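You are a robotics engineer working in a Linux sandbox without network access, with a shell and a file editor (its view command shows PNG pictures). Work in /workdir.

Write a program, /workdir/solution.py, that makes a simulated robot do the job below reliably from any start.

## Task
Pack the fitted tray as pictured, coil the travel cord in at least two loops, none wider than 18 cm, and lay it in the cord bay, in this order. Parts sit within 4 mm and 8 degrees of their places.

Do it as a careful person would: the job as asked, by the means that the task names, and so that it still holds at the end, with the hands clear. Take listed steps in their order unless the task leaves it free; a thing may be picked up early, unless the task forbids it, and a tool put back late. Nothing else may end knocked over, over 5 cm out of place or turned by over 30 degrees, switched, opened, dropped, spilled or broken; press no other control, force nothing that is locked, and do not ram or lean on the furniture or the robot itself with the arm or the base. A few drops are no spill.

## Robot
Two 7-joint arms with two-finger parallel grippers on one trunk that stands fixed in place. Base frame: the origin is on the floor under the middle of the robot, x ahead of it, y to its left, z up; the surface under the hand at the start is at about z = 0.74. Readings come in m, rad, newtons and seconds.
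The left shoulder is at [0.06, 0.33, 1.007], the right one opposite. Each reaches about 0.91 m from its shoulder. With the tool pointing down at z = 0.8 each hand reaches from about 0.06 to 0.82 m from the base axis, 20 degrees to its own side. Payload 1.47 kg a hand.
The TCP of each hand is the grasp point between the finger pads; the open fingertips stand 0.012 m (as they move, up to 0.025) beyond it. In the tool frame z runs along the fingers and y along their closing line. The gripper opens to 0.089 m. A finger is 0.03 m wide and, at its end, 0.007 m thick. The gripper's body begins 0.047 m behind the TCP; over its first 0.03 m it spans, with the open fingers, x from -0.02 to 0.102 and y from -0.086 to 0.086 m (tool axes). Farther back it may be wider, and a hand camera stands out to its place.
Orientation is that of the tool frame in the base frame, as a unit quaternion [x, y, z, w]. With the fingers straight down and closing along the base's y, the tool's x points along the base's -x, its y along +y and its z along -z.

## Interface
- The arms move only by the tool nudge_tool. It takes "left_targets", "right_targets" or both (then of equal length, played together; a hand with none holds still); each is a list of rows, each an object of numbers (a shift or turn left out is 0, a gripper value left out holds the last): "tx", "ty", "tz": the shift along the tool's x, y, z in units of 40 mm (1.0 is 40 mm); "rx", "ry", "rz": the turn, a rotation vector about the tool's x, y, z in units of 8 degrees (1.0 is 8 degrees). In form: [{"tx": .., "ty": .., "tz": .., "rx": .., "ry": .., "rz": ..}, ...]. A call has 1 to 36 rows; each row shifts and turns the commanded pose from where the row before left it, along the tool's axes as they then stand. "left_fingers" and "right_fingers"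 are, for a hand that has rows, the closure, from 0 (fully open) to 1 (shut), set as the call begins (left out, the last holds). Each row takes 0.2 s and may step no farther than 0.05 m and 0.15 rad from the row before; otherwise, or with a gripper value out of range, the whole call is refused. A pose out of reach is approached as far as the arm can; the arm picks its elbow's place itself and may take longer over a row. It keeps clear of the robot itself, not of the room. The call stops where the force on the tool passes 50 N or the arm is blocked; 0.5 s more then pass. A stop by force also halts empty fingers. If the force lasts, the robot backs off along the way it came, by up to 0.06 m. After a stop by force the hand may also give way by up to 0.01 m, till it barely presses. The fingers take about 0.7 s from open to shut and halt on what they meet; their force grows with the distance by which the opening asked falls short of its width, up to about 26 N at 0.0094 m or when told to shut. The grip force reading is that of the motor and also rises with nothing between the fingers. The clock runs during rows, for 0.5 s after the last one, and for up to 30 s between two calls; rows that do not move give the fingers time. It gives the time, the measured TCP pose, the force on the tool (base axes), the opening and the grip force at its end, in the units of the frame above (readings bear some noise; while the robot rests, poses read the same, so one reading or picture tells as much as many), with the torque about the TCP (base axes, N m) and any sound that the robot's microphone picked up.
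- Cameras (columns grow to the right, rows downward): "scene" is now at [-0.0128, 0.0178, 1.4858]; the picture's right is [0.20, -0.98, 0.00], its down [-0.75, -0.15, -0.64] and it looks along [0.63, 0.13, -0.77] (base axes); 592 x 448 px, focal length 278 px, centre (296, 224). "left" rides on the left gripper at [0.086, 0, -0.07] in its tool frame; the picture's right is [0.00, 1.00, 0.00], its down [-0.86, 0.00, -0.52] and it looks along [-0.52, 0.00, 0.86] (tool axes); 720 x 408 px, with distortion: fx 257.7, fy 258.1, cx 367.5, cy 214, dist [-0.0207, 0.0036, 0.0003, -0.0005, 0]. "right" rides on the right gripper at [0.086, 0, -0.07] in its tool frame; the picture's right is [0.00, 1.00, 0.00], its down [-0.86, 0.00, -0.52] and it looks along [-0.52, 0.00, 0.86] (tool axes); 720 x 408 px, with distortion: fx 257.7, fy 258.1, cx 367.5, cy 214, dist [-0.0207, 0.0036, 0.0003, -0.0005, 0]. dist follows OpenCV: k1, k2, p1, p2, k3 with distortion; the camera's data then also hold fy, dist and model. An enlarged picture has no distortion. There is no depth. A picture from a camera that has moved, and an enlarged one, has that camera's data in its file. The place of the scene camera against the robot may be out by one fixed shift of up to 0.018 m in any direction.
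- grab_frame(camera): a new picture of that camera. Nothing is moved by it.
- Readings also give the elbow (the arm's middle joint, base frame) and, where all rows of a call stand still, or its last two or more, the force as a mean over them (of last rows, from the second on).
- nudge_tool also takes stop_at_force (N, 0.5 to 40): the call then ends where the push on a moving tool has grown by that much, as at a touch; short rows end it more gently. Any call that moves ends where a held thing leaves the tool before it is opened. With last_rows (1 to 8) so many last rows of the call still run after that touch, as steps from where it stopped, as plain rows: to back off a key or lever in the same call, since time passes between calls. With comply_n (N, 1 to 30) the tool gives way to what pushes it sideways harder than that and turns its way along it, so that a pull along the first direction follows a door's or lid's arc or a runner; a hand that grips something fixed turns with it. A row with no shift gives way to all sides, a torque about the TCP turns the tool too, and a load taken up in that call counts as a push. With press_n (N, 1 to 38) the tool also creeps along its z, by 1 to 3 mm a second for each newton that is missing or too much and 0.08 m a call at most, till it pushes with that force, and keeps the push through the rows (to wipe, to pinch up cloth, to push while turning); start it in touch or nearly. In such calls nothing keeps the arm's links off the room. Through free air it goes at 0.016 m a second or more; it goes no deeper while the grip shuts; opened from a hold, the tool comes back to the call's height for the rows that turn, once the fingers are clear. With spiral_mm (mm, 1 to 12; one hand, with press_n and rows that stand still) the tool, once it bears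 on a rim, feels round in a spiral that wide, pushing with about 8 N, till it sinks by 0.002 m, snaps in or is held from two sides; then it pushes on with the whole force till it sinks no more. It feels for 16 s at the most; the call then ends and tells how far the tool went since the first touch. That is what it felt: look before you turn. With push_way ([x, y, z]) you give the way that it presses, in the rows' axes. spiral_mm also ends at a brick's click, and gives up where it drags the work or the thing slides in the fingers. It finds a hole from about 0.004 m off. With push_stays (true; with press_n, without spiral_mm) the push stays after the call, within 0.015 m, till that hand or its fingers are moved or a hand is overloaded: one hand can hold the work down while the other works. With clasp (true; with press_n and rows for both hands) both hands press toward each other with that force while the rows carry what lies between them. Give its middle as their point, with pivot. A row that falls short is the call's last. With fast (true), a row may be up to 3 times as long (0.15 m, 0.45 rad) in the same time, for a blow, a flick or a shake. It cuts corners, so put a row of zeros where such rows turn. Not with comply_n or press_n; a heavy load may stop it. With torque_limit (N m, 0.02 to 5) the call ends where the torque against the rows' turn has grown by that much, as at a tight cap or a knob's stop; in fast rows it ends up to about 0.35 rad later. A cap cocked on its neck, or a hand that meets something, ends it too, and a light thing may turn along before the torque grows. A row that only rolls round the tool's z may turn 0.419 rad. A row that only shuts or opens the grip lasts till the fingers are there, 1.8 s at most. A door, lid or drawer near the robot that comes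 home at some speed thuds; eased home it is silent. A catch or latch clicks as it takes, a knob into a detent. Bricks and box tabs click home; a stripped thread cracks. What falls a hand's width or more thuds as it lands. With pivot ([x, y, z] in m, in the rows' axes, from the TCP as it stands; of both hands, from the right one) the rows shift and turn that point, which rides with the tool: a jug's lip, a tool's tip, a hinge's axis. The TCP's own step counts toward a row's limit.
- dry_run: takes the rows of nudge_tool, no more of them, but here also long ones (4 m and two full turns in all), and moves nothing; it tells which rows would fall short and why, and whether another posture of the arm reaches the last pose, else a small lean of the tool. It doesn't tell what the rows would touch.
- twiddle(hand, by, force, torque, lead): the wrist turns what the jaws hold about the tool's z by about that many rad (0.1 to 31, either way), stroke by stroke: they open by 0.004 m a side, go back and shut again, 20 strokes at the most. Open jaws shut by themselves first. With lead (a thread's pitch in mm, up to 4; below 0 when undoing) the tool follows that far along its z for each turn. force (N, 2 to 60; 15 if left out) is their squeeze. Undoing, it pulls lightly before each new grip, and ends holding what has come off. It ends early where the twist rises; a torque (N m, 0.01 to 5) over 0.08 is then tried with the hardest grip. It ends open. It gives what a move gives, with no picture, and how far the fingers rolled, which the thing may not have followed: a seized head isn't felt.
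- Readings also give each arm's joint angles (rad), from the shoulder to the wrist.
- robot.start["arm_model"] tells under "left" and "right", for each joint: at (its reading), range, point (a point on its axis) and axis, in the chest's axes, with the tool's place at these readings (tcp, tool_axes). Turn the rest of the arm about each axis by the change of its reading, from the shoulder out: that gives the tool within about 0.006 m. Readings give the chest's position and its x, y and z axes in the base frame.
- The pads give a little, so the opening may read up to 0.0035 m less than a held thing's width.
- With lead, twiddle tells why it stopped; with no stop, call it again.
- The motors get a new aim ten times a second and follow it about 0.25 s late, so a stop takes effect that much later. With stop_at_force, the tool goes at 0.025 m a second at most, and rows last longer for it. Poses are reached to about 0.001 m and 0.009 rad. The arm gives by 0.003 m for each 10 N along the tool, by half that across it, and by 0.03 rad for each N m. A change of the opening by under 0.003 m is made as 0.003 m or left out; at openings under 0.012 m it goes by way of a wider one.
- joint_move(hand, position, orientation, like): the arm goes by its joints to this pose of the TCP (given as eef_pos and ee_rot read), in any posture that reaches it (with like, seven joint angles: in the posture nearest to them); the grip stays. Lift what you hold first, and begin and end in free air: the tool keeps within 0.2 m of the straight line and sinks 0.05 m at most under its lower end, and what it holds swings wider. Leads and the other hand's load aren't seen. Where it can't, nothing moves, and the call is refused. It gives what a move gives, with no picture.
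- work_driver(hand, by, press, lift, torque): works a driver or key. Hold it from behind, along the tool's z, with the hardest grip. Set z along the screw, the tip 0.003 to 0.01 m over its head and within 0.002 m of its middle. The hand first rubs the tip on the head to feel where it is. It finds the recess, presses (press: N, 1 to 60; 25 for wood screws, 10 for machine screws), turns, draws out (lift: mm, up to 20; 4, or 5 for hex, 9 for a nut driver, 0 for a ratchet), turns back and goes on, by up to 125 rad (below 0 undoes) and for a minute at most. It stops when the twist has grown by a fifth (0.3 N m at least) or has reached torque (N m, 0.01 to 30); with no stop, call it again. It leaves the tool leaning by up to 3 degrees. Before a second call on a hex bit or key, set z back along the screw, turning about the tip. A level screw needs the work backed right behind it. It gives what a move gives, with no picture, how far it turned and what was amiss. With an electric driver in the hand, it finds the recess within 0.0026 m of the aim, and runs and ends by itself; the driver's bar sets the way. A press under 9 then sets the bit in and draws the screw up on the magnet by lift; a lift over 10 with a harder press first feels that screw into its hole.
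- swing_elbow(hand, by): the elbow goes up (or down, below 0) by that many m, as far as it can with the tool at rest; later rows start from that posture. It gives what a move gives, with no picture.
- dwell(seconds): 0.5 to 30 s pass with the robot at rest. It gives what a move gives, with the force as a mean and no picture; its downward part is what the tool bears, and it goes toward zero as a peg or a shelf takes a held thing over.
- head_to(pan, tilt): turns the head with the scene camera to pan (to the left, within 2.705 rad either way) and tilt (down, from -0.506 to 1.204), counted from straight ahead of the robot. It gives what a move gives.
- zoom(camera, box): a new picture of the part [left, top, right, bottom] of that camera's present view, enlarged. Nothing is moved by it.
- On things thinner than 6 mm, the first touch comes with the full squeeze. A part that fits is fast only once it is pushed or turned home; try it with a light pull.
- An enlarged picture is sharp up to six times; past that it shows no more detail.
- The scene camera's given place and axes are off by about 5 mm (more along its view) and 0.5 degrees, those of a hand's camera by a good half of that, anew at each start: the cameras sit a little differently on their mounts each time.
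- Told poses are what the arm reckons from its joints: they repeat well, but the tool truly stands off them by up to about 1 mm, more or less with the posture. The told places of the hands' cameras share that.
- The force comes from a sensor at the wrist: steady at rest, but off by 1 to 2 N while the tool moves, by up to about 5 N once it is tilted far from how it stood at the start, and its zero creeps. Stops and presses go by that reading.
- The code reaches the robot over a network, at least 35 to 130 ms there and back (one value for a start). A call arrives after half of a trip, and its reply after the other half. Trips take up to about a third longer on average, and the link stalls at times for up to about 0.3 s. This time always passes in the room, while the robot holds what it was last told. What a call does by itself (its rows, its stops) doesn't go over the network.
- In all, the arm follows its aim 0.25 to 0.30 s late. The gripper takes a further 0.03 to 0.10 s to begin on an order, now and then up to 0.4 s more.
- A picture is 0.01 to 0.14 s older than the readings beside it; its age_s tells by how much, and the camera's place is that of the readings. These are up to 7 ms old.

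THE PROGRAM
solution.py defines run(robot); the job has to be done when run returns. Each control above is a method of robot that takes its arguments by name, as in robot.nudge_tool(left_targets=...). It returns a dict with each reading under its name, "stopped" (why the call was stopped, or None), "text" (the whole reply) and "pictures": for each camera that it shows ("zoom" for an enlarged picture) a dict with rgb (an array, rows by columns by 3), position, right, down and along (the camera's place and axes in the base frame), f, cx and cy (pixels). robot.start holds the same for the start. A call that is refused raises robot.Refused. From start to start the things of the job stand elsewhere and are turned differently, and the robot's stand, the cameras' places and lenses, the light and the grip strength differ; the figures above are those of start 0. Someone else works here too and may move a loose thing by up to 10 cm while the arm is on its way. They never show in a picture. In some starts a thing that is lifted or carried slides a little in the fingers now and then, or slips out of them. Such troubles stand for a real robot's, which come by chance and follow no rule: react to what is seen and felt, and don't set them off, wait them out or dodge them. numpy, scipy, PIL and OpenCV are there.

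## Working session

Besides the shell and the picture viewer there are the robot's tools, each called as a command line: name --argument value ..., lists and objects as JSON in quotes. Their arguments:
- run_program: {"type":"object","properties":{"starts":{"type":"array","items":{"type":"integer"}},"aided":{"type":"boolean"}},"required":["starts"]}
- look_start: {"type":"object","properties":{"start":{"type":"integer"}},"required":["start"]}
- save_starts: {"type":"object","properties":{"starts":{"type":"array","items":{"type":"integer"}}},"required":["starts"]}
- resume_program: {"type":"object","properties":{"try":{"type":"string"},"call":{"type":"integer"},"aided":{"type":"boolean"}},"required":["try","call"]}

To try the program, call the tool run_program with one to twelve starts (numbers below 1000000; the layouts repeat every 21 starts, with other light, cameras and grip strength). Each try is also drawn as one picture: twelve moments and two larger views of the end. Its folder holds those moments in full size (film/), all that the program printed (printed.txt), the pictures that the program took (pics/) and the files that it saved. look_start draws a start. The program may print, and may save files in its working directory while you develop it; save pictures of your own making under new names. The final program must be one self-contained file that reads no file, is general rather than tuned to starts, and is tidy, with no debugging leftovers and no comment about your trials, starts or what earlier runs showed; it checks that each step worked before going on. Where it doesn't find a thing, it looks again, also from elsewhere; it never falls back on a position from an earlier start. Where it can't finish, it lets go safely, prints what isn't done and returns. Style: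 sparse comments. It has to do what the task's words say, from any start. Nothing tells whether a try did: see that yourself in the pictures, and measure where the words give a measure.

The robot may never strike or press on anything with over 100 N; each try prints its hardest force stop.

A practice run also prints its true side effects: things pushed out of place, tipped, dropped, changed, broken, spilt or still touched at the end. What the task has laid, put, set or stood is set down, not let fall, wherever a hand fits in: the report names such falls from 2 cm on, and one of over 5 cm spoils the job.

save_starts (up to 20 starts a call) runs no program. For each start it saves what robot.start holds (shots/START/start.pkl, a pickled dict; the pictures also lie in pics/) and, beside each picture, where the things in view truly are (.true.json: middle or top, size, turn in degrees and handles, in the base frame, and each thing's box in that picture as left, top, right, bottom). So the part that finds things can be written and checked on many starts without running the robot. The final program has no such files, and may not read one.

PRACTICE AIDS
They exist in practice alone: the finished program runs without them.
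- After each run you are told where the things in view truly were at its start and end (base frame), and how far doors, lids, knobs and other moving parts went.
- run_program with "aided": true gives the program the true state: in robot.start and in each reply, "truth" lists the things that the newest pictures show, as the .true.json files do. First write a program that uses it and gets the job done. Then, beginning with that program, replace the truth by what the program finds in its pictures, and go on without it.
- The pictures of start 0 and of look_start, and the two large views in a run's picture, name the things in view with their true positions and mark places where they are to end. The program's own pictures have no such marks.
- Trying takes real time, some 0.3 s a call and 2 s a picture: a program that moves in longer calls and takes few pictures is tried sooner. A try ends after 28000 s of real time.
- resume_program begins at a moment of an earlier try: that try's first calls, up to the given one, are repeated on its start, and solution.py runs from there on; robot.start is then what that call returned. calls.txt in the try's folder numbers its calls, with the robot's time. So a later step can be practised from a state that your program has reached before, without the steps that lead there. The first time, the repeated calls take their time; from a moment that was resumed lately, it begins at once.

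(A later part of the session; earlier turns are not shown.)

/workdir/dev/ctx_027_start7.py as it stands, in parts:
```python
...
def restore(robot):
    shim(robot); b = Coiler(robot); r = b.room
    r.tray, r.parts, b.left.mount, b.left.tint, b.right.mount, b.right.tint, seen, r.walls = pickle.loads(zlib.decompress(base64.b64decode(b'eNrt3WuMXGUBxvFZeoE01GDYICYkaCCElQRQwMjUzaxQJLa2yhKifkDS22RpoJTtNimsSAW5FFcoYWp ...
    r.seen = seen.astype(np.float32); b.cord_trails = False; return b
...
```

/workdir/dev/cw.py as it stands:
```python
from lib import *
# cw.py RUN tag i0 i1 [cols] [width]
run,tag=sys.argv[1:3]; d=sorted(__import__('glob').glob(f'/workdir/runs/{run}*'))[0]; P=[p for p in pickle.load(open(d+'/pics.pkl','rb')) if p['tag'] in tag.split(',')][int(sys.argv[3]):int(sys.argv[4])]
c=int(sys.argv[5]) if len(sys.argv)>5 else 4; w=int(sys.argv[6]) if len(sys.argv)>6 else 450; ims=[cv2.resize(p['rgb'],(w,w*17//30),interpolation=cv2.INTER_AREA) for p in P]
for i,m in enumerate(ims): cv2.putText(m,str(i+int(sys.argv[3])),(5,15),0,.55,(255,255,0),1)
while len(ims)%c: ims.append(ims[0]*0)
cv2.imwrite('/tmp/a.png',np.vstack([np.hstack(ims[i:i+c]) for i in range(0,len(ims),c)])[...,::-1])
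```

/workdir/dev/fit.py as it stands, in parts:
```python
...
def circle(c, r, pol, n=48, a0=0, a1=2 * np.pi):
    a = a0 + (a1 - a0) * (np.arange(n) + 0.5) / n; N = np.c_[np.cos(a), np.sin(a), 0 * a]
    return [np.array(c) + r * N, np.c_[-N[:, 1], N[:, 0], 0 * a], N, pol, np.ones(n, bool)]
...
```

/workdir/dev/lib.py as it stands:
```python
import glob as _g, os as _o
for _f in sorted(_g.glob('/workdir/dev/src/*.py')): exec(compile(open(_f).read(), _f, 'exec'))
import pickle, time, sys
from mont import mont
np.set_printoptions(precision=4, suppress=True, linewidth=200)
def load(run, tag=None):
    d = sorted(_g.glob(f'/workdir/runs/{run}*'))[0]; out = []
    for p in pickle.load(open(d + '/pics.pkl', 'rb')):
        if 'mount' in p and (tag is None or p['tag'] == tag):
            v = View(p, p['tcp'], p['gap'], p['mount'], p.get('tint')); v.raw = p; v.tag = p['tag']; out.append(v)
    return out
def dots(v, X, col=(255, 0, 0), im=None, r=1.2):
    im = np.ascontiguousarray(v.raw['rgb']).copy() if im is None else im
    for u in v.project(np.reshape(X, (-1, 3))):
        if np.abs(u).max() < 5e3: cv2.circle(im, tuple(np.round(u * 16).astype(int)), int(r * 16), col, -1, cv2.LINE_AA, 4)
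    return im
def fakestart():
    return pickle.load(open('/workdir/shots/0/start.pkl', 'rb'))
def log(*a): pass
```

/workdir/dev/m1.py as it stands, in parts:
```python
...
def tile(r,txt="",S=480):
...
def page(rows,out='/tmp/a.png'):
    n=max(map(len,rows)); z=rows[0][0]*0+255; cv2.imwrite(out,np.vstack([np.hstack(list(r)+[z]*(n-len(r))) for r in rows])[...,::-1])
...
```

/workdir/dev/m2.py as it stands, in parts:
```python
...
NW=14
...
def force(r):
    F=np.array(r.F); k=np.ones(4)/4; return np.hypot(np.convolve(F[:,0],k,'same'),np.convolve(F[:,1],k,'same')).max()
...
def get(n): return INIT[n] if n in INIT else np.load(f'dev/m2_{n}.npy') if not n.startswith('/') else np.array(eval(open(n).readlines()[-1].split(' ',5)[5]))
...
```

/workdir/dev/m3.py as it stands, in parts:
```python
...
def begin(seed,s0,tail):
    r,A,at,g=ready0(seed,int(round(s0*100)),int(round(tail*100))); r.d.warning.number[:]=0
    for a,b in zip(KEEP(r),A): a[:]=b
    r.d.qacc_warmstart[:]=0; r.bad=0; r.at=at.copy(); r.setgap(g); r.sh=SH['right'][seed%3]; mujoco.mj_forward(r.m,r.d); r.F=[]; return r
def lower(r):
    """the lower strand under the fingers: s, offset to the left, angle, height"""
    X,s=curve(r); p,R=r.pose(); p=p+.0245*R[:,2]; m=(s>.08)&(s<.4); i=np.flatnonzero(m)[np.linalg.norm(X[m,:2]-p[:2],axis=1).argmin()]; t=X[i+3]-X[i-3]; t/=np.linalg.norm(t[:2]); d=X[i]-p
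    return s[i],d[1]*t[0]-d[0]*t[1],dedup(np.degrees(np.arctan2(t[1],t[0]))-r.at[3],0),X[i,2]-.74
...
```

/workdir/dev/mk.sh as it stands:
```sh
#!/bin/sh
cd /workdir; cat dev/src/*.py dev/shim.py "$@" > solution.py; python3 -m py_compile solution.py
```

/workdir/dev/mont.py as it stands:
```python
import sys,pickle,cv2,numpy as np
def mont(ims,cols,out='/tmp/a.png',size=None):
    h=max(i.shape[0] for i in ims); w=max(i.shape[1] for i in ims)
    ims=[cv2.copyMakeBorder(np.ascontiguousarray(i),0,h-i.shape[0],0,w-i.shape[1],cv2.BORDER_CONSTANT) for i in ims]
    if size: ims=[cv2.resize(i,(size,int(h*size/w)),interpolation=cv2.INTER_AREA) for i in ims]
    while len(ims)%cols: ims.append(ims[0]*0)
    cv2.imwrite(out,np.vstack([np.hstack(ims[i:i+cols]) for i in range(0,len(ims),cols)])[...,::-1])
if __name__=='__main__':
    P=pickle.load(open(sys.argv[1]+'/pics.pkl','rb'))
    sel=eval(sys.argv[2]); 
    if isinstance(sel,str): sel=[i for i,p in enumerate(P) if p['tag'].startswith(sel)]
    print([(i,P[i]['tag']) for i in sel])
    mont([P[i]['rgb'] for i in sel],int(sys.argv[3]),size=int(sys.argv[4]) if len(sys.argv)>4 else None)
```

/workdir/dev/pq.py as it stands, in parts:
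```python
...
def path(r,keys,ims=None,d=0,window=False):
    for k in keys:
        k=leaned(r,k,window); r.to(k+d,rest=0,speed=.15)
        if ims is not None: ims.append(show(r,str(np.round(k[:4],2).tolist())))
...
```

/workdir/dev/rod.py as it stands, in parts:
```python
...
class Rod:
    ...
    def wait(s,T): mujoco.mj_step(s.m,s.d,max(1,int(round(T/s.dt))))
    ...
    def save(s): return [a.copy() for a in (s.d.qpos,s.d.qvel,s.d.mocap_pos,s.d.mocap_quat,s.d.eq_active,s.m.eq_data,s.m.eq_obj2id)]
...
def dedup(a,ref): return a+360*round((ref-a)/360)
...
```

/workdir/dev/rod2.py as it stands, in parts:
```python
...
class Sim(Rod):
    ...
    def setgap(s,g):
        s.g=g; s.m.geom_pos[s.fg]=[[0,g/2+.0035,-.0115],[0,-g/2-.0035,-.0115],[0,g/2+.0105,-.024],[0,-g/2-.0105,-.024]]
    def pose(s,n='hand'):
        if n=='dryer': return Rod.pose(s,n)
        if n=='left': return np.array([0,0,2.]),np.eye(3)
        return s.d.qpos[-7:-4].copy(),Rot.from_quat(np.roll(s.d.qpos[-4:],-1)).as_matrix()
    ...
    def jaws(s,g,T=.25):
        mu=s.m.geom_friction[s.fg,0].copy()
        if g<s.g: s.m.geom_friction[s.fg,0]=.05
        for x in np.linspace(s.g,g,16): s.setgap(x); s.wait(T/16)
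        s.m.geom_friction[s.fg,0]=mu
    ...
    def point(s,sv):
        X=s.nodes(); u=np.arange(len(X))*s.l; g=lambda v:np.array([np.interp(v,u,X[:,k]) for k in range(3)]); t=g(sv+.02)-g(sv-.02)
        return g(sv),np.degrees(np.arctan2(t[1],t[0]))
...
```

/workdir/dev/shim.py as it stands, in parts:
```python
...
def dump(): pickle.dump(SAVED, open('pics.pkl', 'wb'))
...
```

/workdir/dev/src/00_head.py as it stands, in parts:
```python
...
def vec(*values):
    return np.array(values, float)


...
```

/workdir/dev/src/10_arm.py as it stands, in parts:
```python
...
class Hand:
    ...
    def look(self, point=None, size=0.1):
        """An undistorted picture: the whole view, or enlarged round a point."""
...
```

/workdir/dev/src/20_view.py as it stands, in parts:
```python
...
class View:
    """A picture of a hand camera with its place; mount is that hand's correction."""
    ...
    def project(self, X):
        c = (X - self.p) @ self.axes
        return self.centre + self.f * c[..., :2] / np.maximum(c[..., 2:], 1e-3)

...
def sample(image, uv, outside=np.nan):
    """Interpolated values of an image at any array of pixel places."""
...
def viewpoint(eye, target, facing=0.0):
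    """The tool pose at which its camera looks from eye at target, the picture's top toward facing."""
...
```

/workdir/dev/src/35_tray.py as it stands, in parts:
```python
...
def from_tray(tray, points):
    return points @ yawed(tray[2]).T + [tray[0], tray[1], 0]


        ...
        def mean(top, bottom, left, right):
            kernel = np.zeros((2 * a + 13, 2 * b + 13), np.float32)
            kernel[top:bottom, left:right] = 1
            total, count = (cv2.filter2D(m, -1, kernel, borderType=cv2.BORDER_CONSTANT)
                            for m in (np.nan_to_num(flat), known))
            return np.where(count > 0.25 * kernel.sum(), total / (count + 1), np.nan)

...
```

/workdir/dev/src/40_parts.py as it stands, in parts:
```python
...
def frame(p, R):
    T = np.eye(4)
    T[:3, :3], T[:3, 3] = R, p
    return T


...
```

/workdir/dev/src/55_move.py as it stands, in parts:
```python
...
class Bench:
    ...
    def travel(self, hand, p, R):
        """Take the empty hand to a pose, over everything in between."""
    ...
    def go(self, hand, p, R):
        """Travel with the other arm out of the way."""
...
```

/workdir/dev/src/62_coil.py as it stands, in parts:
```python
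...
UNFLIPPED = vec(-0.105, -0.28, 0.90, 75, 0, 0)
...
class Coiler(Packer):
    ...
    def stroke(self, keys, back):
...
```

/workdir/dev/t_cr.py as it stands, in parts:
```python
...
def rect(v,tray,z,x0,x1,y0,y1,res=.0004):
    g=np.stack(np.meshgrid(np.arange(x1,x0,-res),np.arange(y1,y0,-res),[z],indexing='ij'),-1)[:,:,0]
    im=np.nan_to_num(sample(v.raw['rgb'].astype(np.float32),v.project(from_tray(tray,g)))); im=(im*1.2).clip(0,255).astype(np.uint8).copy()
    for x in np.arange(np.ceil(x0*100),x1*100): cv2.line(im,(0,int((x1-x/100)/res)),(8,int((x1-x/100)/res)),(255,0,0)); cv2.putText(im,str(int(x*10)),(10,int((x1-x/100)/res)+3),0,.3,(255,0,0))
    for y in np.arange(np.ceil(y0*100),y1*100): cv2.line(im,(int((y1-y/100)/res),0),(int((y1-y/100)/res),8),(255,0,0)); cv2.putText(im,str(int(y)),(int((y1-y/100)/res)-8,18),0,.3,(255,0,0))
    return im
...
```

View /tmp/a.png

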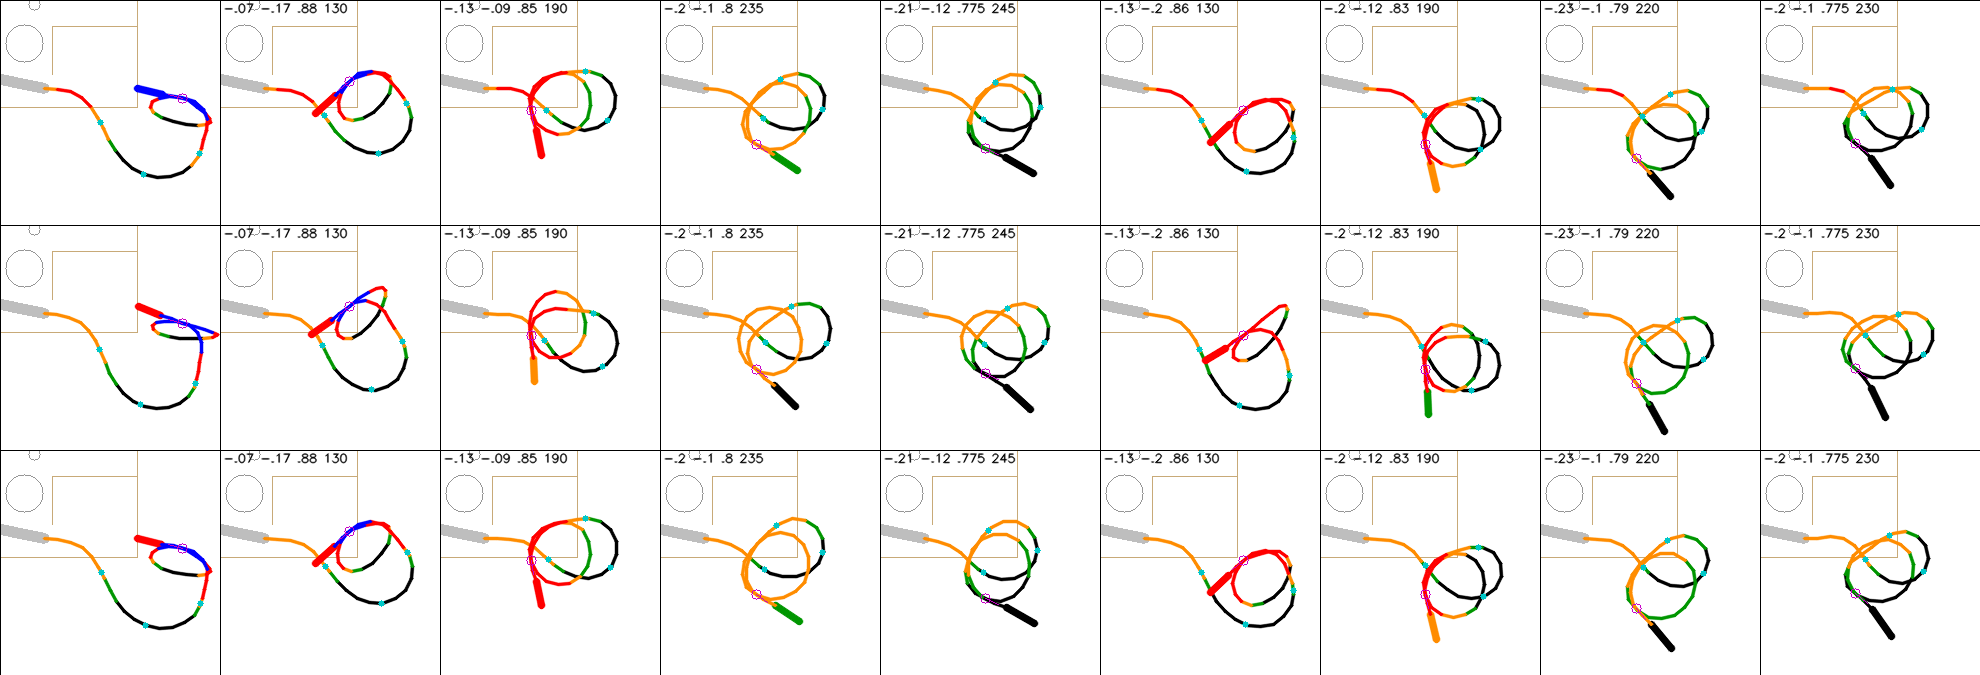

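```bash
cd /workdir && cat > dev/m4.py <<'E'
from m3 import *
ROUND=[(-.11,-.19,.87,130),(-.16,-.11,.84,190),(-.175,-.13,.81,235)]
def clamp3(r,sa):
    for z in (.79,.772):
        p,a=r.point(sa); r.to([p[0],p[1],z,dedup(a,250)-5],rest=0,speed=.15)
    p,R=r.pose(); i=int(sa/r.l); q,Q=r.frame(i); t=R[:,0]; ax=np.cross(Q[:,0],t); W=Rot.from_rotvec(ax/np.linalg.norm(ax)*np.arccos(Q[:,0]@t)).as_matrix()@Q
    r.setgap(.14); r.to(r.at-[0,0,.0065,0,0,0],rest=0); p,R=r.pose()
    r.m.eq_obj2id[2]=r.ids[i]; r.d.eq_active[2]=1; a,b,A,B=R.T@(q-p),np.array([-(sa-i*r.l),0,.0222]),Rot.from_matrix(R.T@Q),Rot.from_matrix(R.T@W); z0=r.m.eq_data[:2,5].copy()
    for u in np.linspace(0,1,13)[1:]:
        r.m.eq_data[2,:3]=0; r.m.eq_data[2,3:6]=a+u*(b-a); r.m.eq_data[2,6:10]=np.roll((A*Rot.from_rotvec(u*(A.inv()*B).as_rotvec())).as_quat(),1); r.m.eq_data[:2,5]=z0-.0054*min(1,2*u); r.wait(.03)
    r.jaws(.0098,.15)
@functools.lru_cache(None)
def ready3(seed,i0,it,ia):
    r=begin(seed,i0*.01,it*.01); go(r,ROUND,speed=.2); clamp3(r,ia*.01); r.wait(.1); return r,[a.copy() for a in KEEP(r)],r.at.copy(),r.g
def begin3(seed,s0,tail,sa):
    r,A,at,g=ready3(seed,*[int(round(v*100)) for v in (s0,tail,sa)]); r.d.warning.number[:]=0
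    for a,b in zip(KEEP(r),A): a[:]=b
    r.d.qacc_warmstart[:]=0; r.bad=0; r.at=at.copy(); r.setgap(g); r.sh=SH['right'][seed%3]; mujoco.mj_forward(r.m,r.d); r.F=[]; return r
if __name__=='__main__':
    rows=[]
    for seed,sa,K in ((0,.18,[(-.085,-.12,.84,310),(-.07,-.135,.80,330),(-.065,-.155,.777,335)]),(1,.2,[(-.085,-.12,.84,310),(-.06,-.135,.80,340),(-.055,-.16,.777,345)]),
        (2,.22,[(-.07,-.13,.84,320),(-.045,-.145,.80,350),(-.04,-.165,.777,355)]),(3,.24,[(-.06,-.14,.84,330),(-.03,-.15,.80,365),(-.02,-.165,.777,370)]),(4,.2,[(-.07,-.13,.84,320),(-.045,-.145,.80,350),(-.04,-.165,.777,355)])):
        r=begin3(seed,.64,.05,sa); I=[tile(r,str((r.at-T6)[:4].round(3)))]; go(r,[r.at-T6+[0,0,.06,0,0,0]]+K,I); end(r,I); rows.append(I); print(force(r))
    page(rows)
E
python3 dev/m4.py
```

```text
0.8063959835452253
1.8916023649074865
3.2822910753844248
0.7606276282237217
0.8460933011442704
```

View /tmp/a.png

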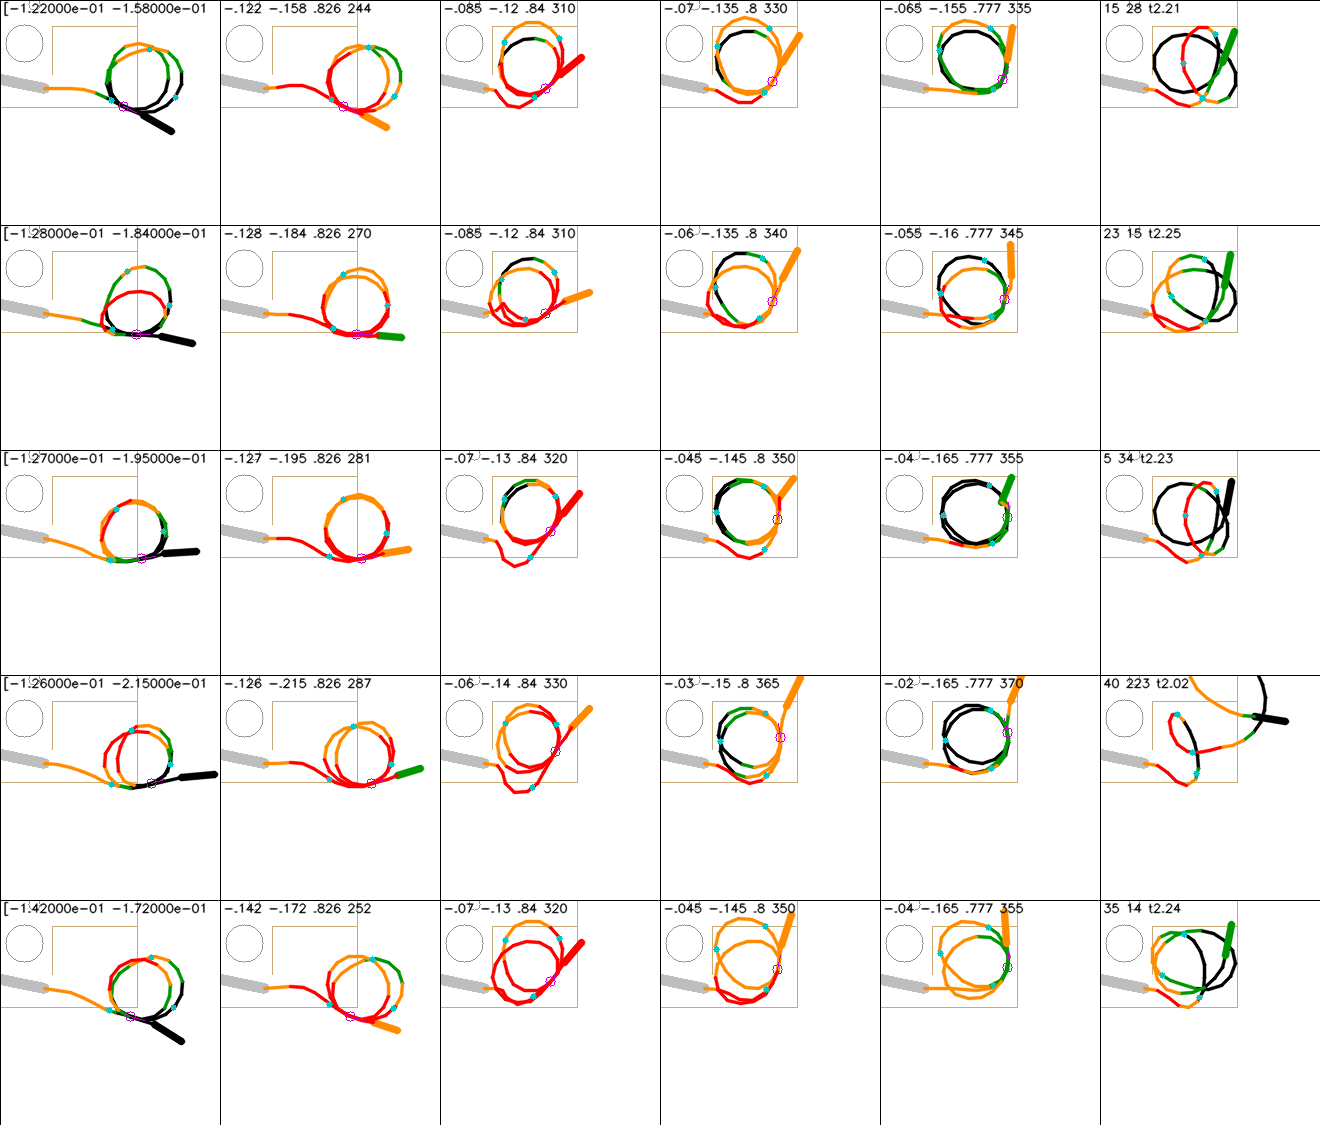

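```bash
cd /workdir && cat > dev/m5.py <<'E'
from m3 import *
SA=float(os.environ.get('SA',.22))
def room(k,gap=.036):
    """clearance between the open fingers and the tray"""
    a=np.radians(k[3]); P=[]
    for u in (-.015,.015):
        for v,h in ((gap/2+.007,0),(gap/2+.015,.026)):
            q=k[:2]+[u*np.cos(a)-v*np.sin(a),u*np.sin(a)+v*np.cos(a)]+(.0245-h)*np.radians(k[4:6]); P.append(np.linalg.norm(np.maximum(np.abs(q)-[.125,.188],0)) or (np.abs(q)-[.125,.188]).max())
    return min(P)
def keys5(x):
    K=np.zeros((4,6)); K[:3]=x[:18].reshape(3,6); K[3]=[x[18],x[19],.772,x[20],0,0]; return K
def play(x,seed,ims=None,gen=0):
    g=np.random.default_rng(seed+1000*gen); r=begin(seed,.64+np.clip(g.normal()*.008,-.014,.014),.05); K=keys5(np.array(x)); r.bad+=np.maximum(0,.795-K[:3,2]).sum()*1000+np.maximum(0,np.hypot(*K[:,4:].T)-20).sum()
    go(r,K,ims,.17); r.wait(.25); r.low=lower(r); r.room=room(K[3]); return r
def value(r):
    s,off,a,z=r.low; return abs(off)*1000+max(0,abs(s-SA)-.005)*500+.3*max(0,abs(a)-12)+max(0,z-.004)*1000+1000*max(0,.014-r.room)+r.bad
def cost(x,gen): return np.mean([value(play(x,(2*gen+k)%NW,gen=gen)) for k in range(2)])
X0=np.r_[-.13,-.22,.86,130,0,0, -.2,-.14,.83,190,0,0, -.22,-.14,.80,220,0,0, -.18,-.17,235]
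if __name__=='__main__':
    if sys.argv[1]=='v':
        x=np.load(f'dev/m5_{sys.argv[2]}.npy'); print(keys5(x).round(3).tolist()); rows=[]
        for seed in range(8):
            I=[]; r=play(x,seed,I,99); print(np.round(r.low,3),round(r.room,3)); rows.append(I)
        page([rows[0]+rows[1],rows[2]+rows[3],[q[-1] for q in rows]])
    else:
        x,b=cma(cost,X0,np.r_[[.03,.03,.02,18,6,6]*3,.012,.012,12],900,lam=14,T=float(sys.argv[1])); np.save(f'dev/m5_{sys.argv[2]}.npy',x)
E
python3 dev/m5.py 240 a > /tmp/m5a.log; cut -c1-24 /tmp/m5a.log | awk 'NR%6==0'; python3 dev/m5.py v a
```

```text
5 3.65 29.66 s 0.85 [-0.
11 6.41 27.66 s 0.71 [-0
17 10.1 25.7 s 0.66 [-0.
23 24.99 56.69 s 0.72 [-
29 10.46 38.81 s 0.75 [-
35 11.19 31.23 s 0.69 [-
41 15.78 38.05 s 0.68 [-
[[-0.086, -0.288, 0.829, 149.139, 4.189, -8.866], [-0.282, -0.157, 0.865, 127.427, 14.159, -4.256], [-0.265, -0.144, 0.828, 198.95, -10.304, 3.708], [-0.172, -0.183, 0.772, 258.273, 0.0, 0.0]]
[0.225 0.007 0.263 0.002] 0.012
[ 2.2000e-01 -1.8000e-02 -2.3291e+01  2.2000e-02] 0.012
[0.225 0.017 1.158 0.004] 0.012
[  0.225  -0.017 -14.057   0.027] 0.012
[ 2.2500e-01 -2.3000e-02 -2.6779e+01  9.0000e-03] 0.012
[ 2.2000e-01 -2.0000e-02 -2.5217e+01  2.3000e-02] 0.012
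[ 2.250e-01  1.500e-02 -5.233e+00  5.000e-03] 0.012
[ 2.250e-01  6.000e-03 -4.529e+00  2.000e-03] 0.012
```

View /tmp/a.png

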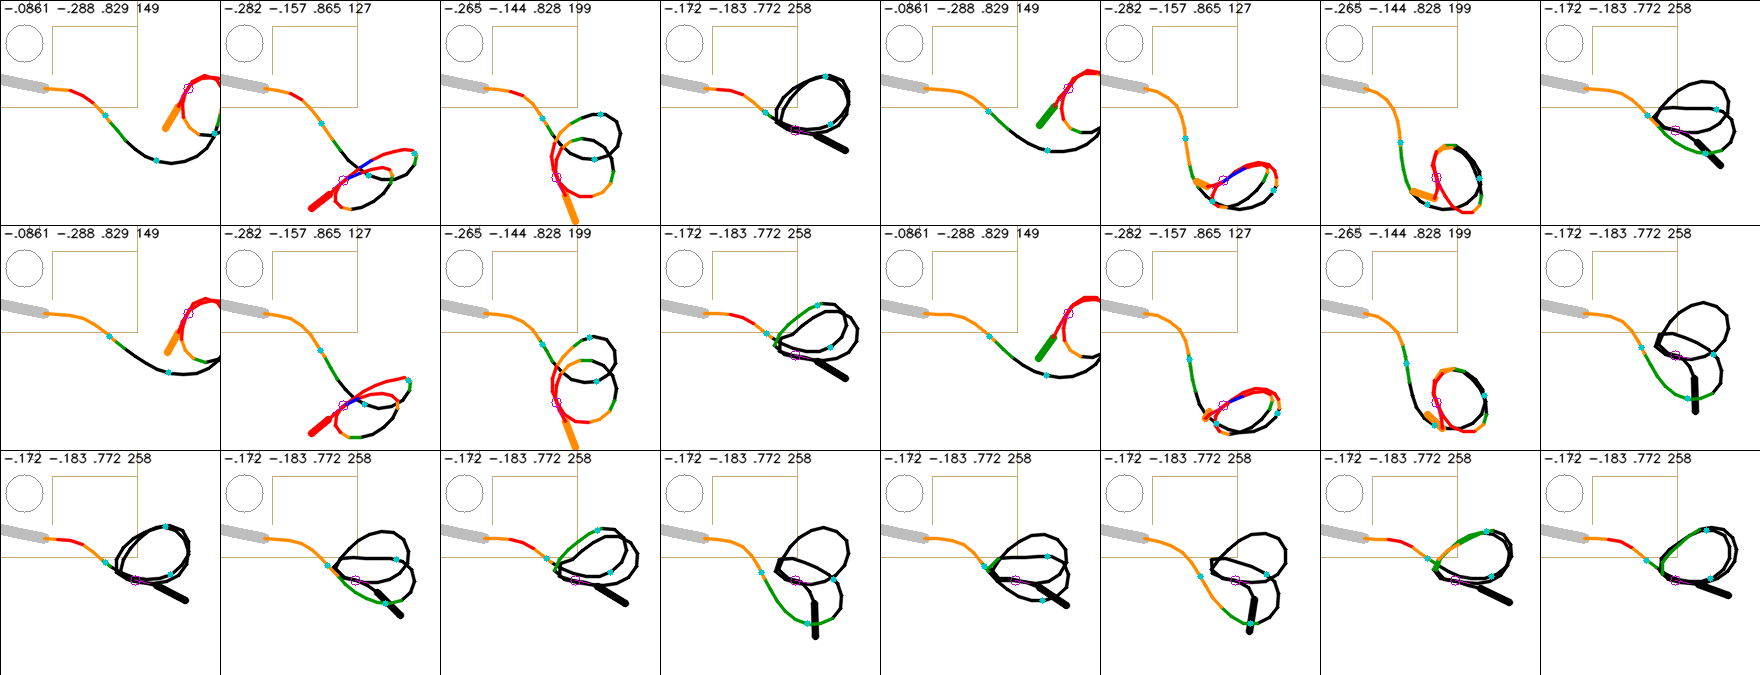

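```bash
cd /workdir && cat > /tmp/t.py <<'E'
import sys; sys.path.insert(0,'dev')
from m5 import *
rows=[]
for h in (200,215,230,245):
  row=[]
  for x,y in ((-.17,-.15),(-.185,-.15),(-.17,-.19),(-.19,-.19),(-.17,-.22),(-.19,-.22),(-.21,-.22),(-.19,-.25)):
    L=[]
    for seed in (0,1,2):
        r=begin(seed,.64,.05); go(r,[(-.11,-.21,.87,130),((x-.13)/2-.01,y+.02,.84,h-25),(x,y,.80,h),(x,y,.772,h)],None,.2); r.wait(.3); L.append(lower(r))
    L=np.array(L); m=L.mean(0); row.append(tile(r,'%d s%.2f o%.0f(%.0f) a%.0f z%.0f r%.0f'%(h,m[0],m[1]*1000,L[:,1].std()*1000,m[2],m[3]*1000,1000*room(np.r_[x,y,0,h,0,0]))))
  rows.append(row)
page(rows)
E
python3 /tmp/t.py
```

```text
(no output)
```

View /tmp/a.png

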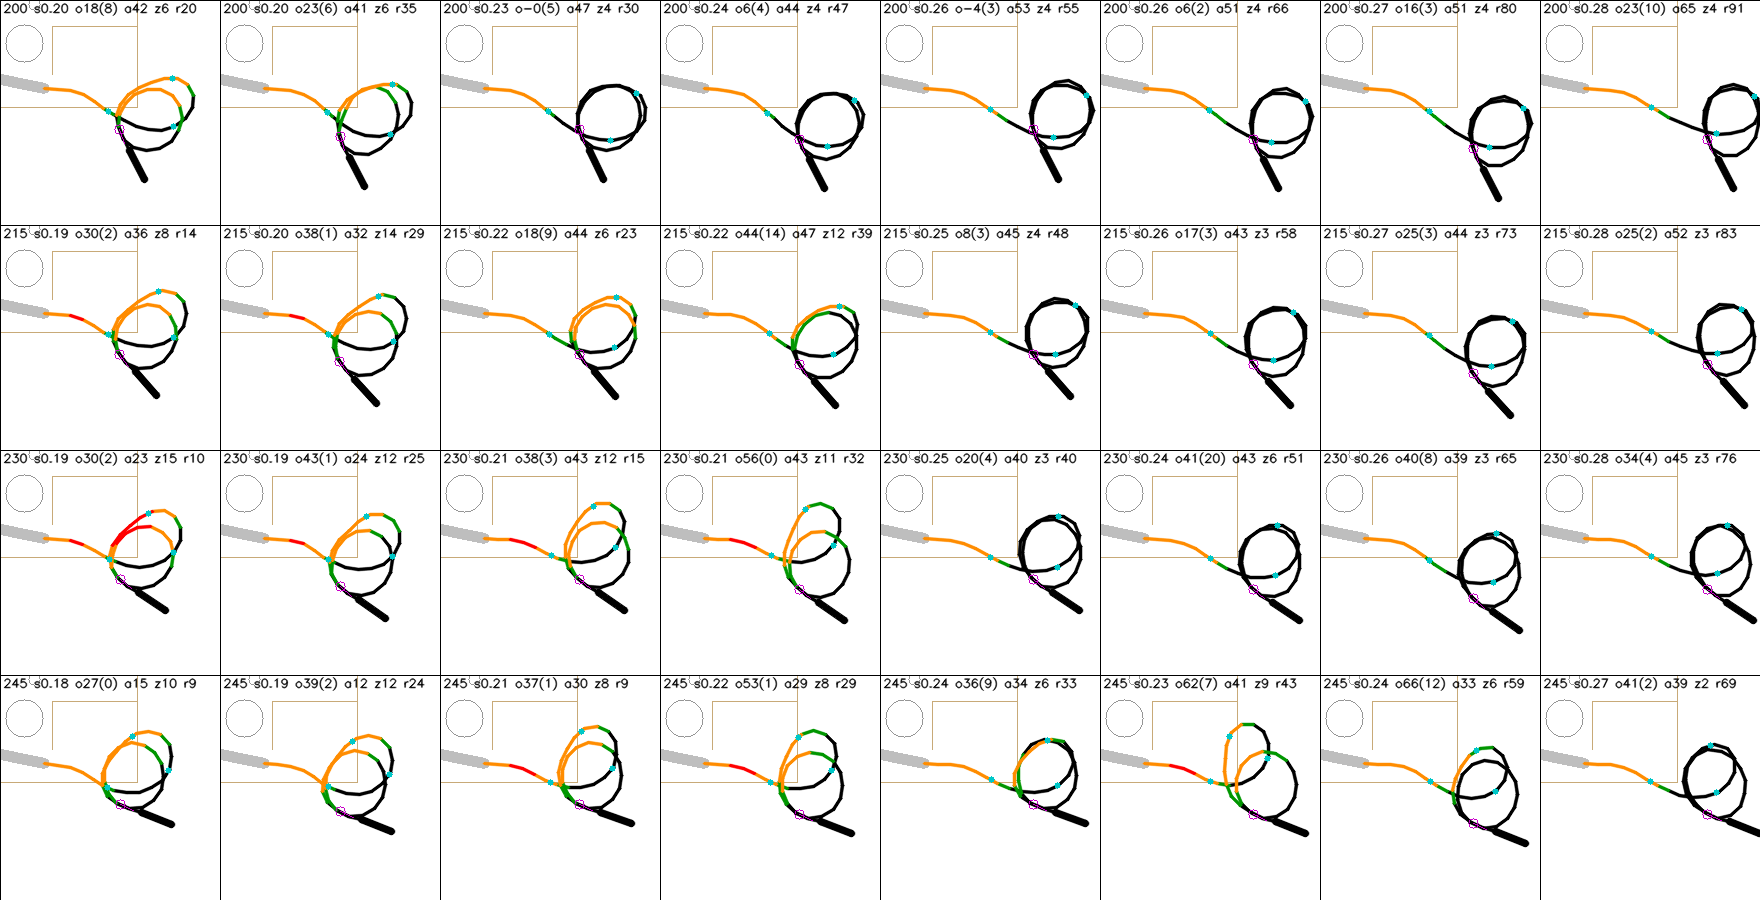

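```bash
cd /workdir && cat > dev/e_d1.py <<'E'
def run(robot):
    b = restore(robot); R, L = b.right, b.left
    b.go = lambda hand, p, Q: b.travel(hand, p, Q)
    t = b.room.tray * [1, 1, 0]; c = t + vec(-.17, -.2, .76)
    try:
        b.travel(L, *viewpoint(t + vec(-.27, .06, 1.0), c, -1.3))
        K = [UNFLIPPED[:4], vec(-.11, -.21, .87, 130), vec(-.16, -.17, .84, 175), vec(-.17, -.19, .80, 200), vec(-.17, -.19, .774, 200)]
        for a, d in zip(K, K[1:]):
            b.stroke([a, d], True); TAG[0] = 'w'; L.look(c, .3); R.look()
    except Trouble as t: print('gave up', t)
    finally: dump()
E
sh dev/mk.sh dev/ctx_027_start7.py dev/e_d1.py; sed -n 365,373p runs/029_start7/calls.txt | cut -c1-150
```

```text
365 654.4 s joint_move
366 655.6 s joint_move
367 656.9 s joint_move
368 658.1 s joint_move
369 659.2 s joint_move
370 667.2 s nudge_tool
371 673.5 s nudge_tool
372 673.6 s zoom
373 675.0 s nudge_tool
```

resume_program --try "029_start7" --call 369 --aided true

```text
start 7: the program ran to its end; ended at 669 s after 13 calls; force stops 0; side effects: ds cord is still touched; picture: runs/032_start7/film.png
truly, at the start (base frame, m): blue travel dryer middle [0.731, 0.453, 0.761], turned -92.0 degrees; diffuser bowl middle [0.67, -0.222, 0.768], turned -88.0 degrees; styling nozzle middle [0.897, -0.21, 0.767], turned 29.0 degrees; plug adapter middle [0.424, -0.366, 0.76], turned -84.0 degrees; heat spray middle [0.534, -0.162, 0.775], turned -32.0 degrees; round brush middle [0.768, -0.198, 0.755], turned -91.0 degrees; heat spray cap middle [0.403, -0.157, 0.752], turned -163.0 degrees; travel cord middle [0.511, 0.258, 0.743]; cord bay top [0.586, 0.012, 0.745], turned -90.0 degrees; travel dryer plug middle [0.465, -0.223, 0.748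], turned -180.0 degrees; fitted tray middle [0.625, 0.11, 0.762], turned -90.0 degrees; motor carrier middle [0.6, -0.43, 0.752], turned -90.0 degrees; lint filter middle [0.5, -0.44, 0.749], turned -90.0 degrees; mica sleeve middle [0.7, -0.44, 0.771], turned -90.0 degrees; fan rotor middle [0.6, -0.53, 0.753], turned -90.0 degrees; filter cap middle [0.5, -0.53, 0.752], turned -90.0 degrees
truly, at the end (base frame, m): blue travel dryer middle [0.595, 0.197, 0.781], turned -89.0 degrees; diffuser bowl middle [0.636, 0.159, 0.773], turned -73.0 degrees; styling nozzle middle [0.715, 0.259, 0.772], turned 91.0 degrees; plug adapter middle [0.715, 0.194, 0.765], turned -90.0 degrees; heat spray middle [0.715, 0.137, 0.78], turned -34.0 degrees; round brush middle [0.711, 0.014, 0.761], turned -91.0 degrees; heat spray cap middle [0.715, 0.137, 0.807], turned -164.0 degrees; travel cord middle [0.464, -0.104, 0.764]; cord bay top [0.586, 0.012, 0.745], turned -90.0 degrees; travel dryer plug middle [0.393, -0.111, 0.753], turned 118.0 degrees; fitted tray middle [0.625, 0.11, 0.762], turned -90.0 degrees; lint filter middle [0.5, -0.44, 0.749], turned -90.0 degrees; motor carrier middle [0.6, -0.43, 0.752], turned -90.0 degrees; mica sleeve middle [0.7, -0.44, 0.771], turned -90.0 degrees
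```

```bash
cd /workdir && cat runs/032_start7/log.txt; tail -3 runs/032_start7/calls.txt; python3 dev/cw.py 032 w 2 8 2 800
```

```text
stroke None [ -0.1  -0.2   0.9 130. ] [-0.1  1.1  0.4] 0.1 [ 0.4  0.2  0.1  2.  -0.   0.9  1.4] 0.0047 #0
stroke None [ -0.2  -0.2   0.8 175. ] [ 0.232  -0.4463 -0.9   ] 0.4 [ 0.3  0.2  0.3  2.2 -0.1  0.8  0.7] 0.0047 #2
stroke None [ -0.2  -0.2   0.8 200. ] [-1.3  0.2 -0.3] 0.4 [ 0.3  0.3  0.3  2.2 -0.1  0.6  0.3] 0.0047 #4
stroke None [ -0.2  -0.2   0.8 200. ] [0.3397 0.2499 0.3   ] 0.2 [ 0.3  0.3  0.3  2.2 -0.2  0.6  0.3] 0.0047 #6
380 668.2 s nudge_tool
381 668.3 s zoom
382 668.5 s zoom
```

View /tmp/a.png

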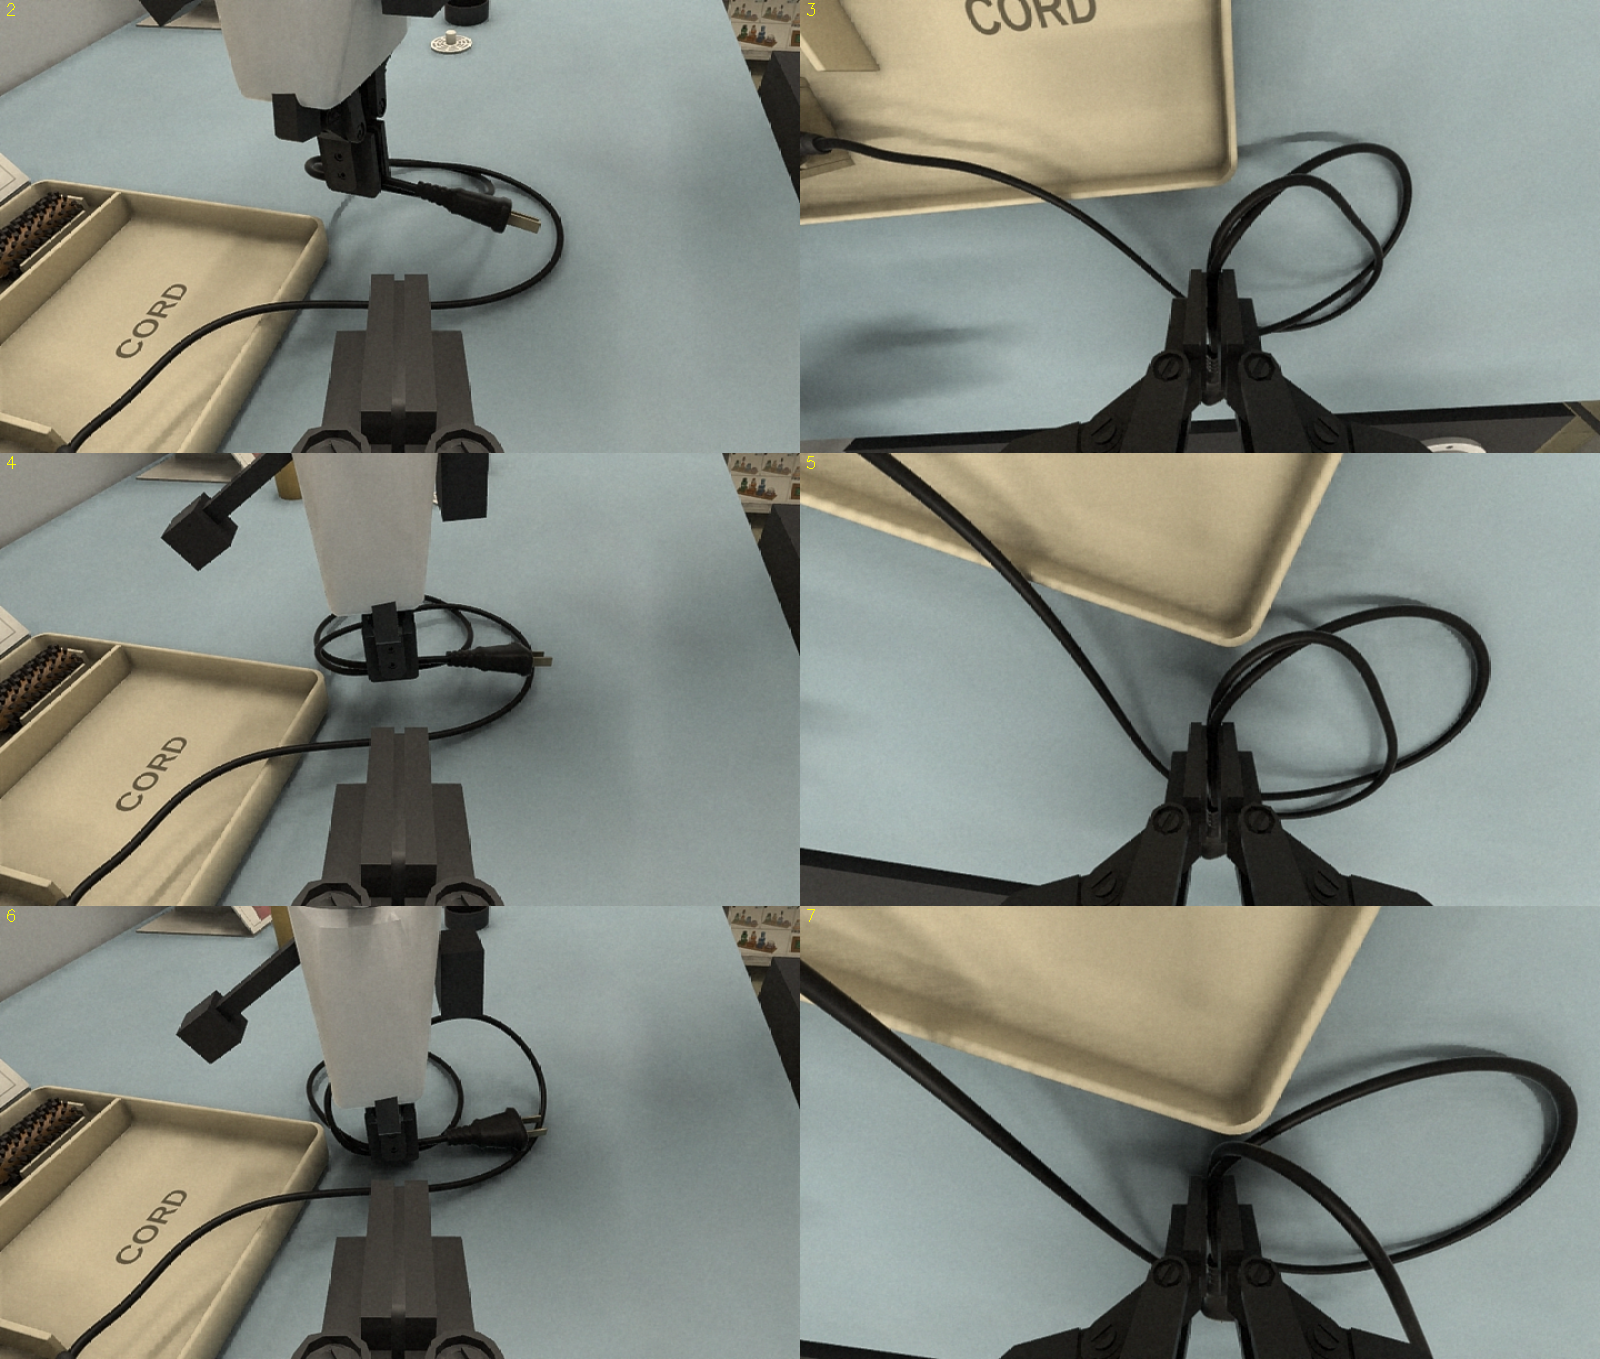

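```bash
cd /workdir && cat dev/lib.py; cat > dev/rect.py <<'E'
from lib import *
# rect.py RUN tag idx,idx [z]  : top views in the tray frame
run,tag=sys.argv[1:3]; d=sorted(__import__('glob').glob(f'/workdir/runs/{run}*'))[0]; P=[p for p in pickle.load(open(d+'/pics.pkl','rb')) if p['tag'] in tag.split(',')]
z=float(sys.argv[4]) if len(sys.argv)>4 else .7425; st=d.split('start')[-1]; tray=pickle.load(open(f'/workdir/runs/027_start{st}/room.pkl','rb'))[0]; S=1300; ims=[]
x0,x1,y0,y1=eval(sys.argv[5]) if len(sys.argv)>5 else (-.32,.06,-.36,.04)
for i in eval(sys.argv[3]+','):
    p=P[i]; v=View(p,p['tcp'],p['gap'],p['mount']); X,Y=np.meshgrid(np.arange(x1,x0,-1/S),np.arange(y1,y0,-1/S),indexing='ij')
    im=sample(np.asarray(p['rgb'],np.float32),v.project(from_tray(tray,np.stack([X,Y,0*X+z],-1))),0); im=(255*(im/255)**.7).astype(np.uint8)
    for g in np.arange(-.4,.2,.05):
        a,b=int((x1-g)*S),int((y1-g)*S); cv2.putText(im,f'{g:.2f}',(0,a),0,.35,(255,255,0),1); cv2.putText(im,f'{g:.2f}',(b,10),0,.35,(255,255,0),1)
        for h in np.arange(-.4,.2,.05): cv2.circle(im,(int((y1-h)*S),a),1,(255,0,0),-1)
    ims.append(im)
c=min(3,len(ims))
while len(ims)%c: ims.append(ims[0]*0)
cv2.imwrite('/tmp/a.png',np.vstack([np.hstack(ims[i:i+c]) for i in range(0,len(ims),c)])[...,::-1])
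E
python3 dev/rect.py 032 w 2,4,6
```

```text
import glob as _g, os as _o
for _f in sorted(_g.glob('/workdir/dev/src/*.py')): exec(compile(open(_f).read(), _f, 'exec'))
import pickle, time, sys
from mont import mont
np.set_printoptions(precision=4, suppress=True, linewidth=200)
def load(run, tag=None):
    d = sorted(_g.glob(f'/workdir/runs/{run}*'))[0]; out = []
    for p in pickle.load(open(d + '/pics.pkl', 'rb')):
        if 'mount' in p and (tag is None or p['tag'] == tag):
            v = View(p, p['tcp'], p['gap'], p['mount'], p.get('tint')); v.raw = p; v.tag = p['tag']; out.append(v)
    return out
def dots(v, X, col=(255, 0, 0), im=None, r=1.2):
    im = np.ascontiguousarray(v.raw['rgb']).copy() if im is None else im
    for u in v.project(np.reshape(X, (-1, 3))):
        if np.abs(u).max() < 5e3: cv2.circle(im, tuple(np.round(u * 16).astype(int)), int(r * 16), col, -1, cv2.LINE_AA, 4)
    return im
def fakestart():
    return pickle.load(open('/workdir/shots/0/start.pkl', 'rb'))
def log(*a): pass
```

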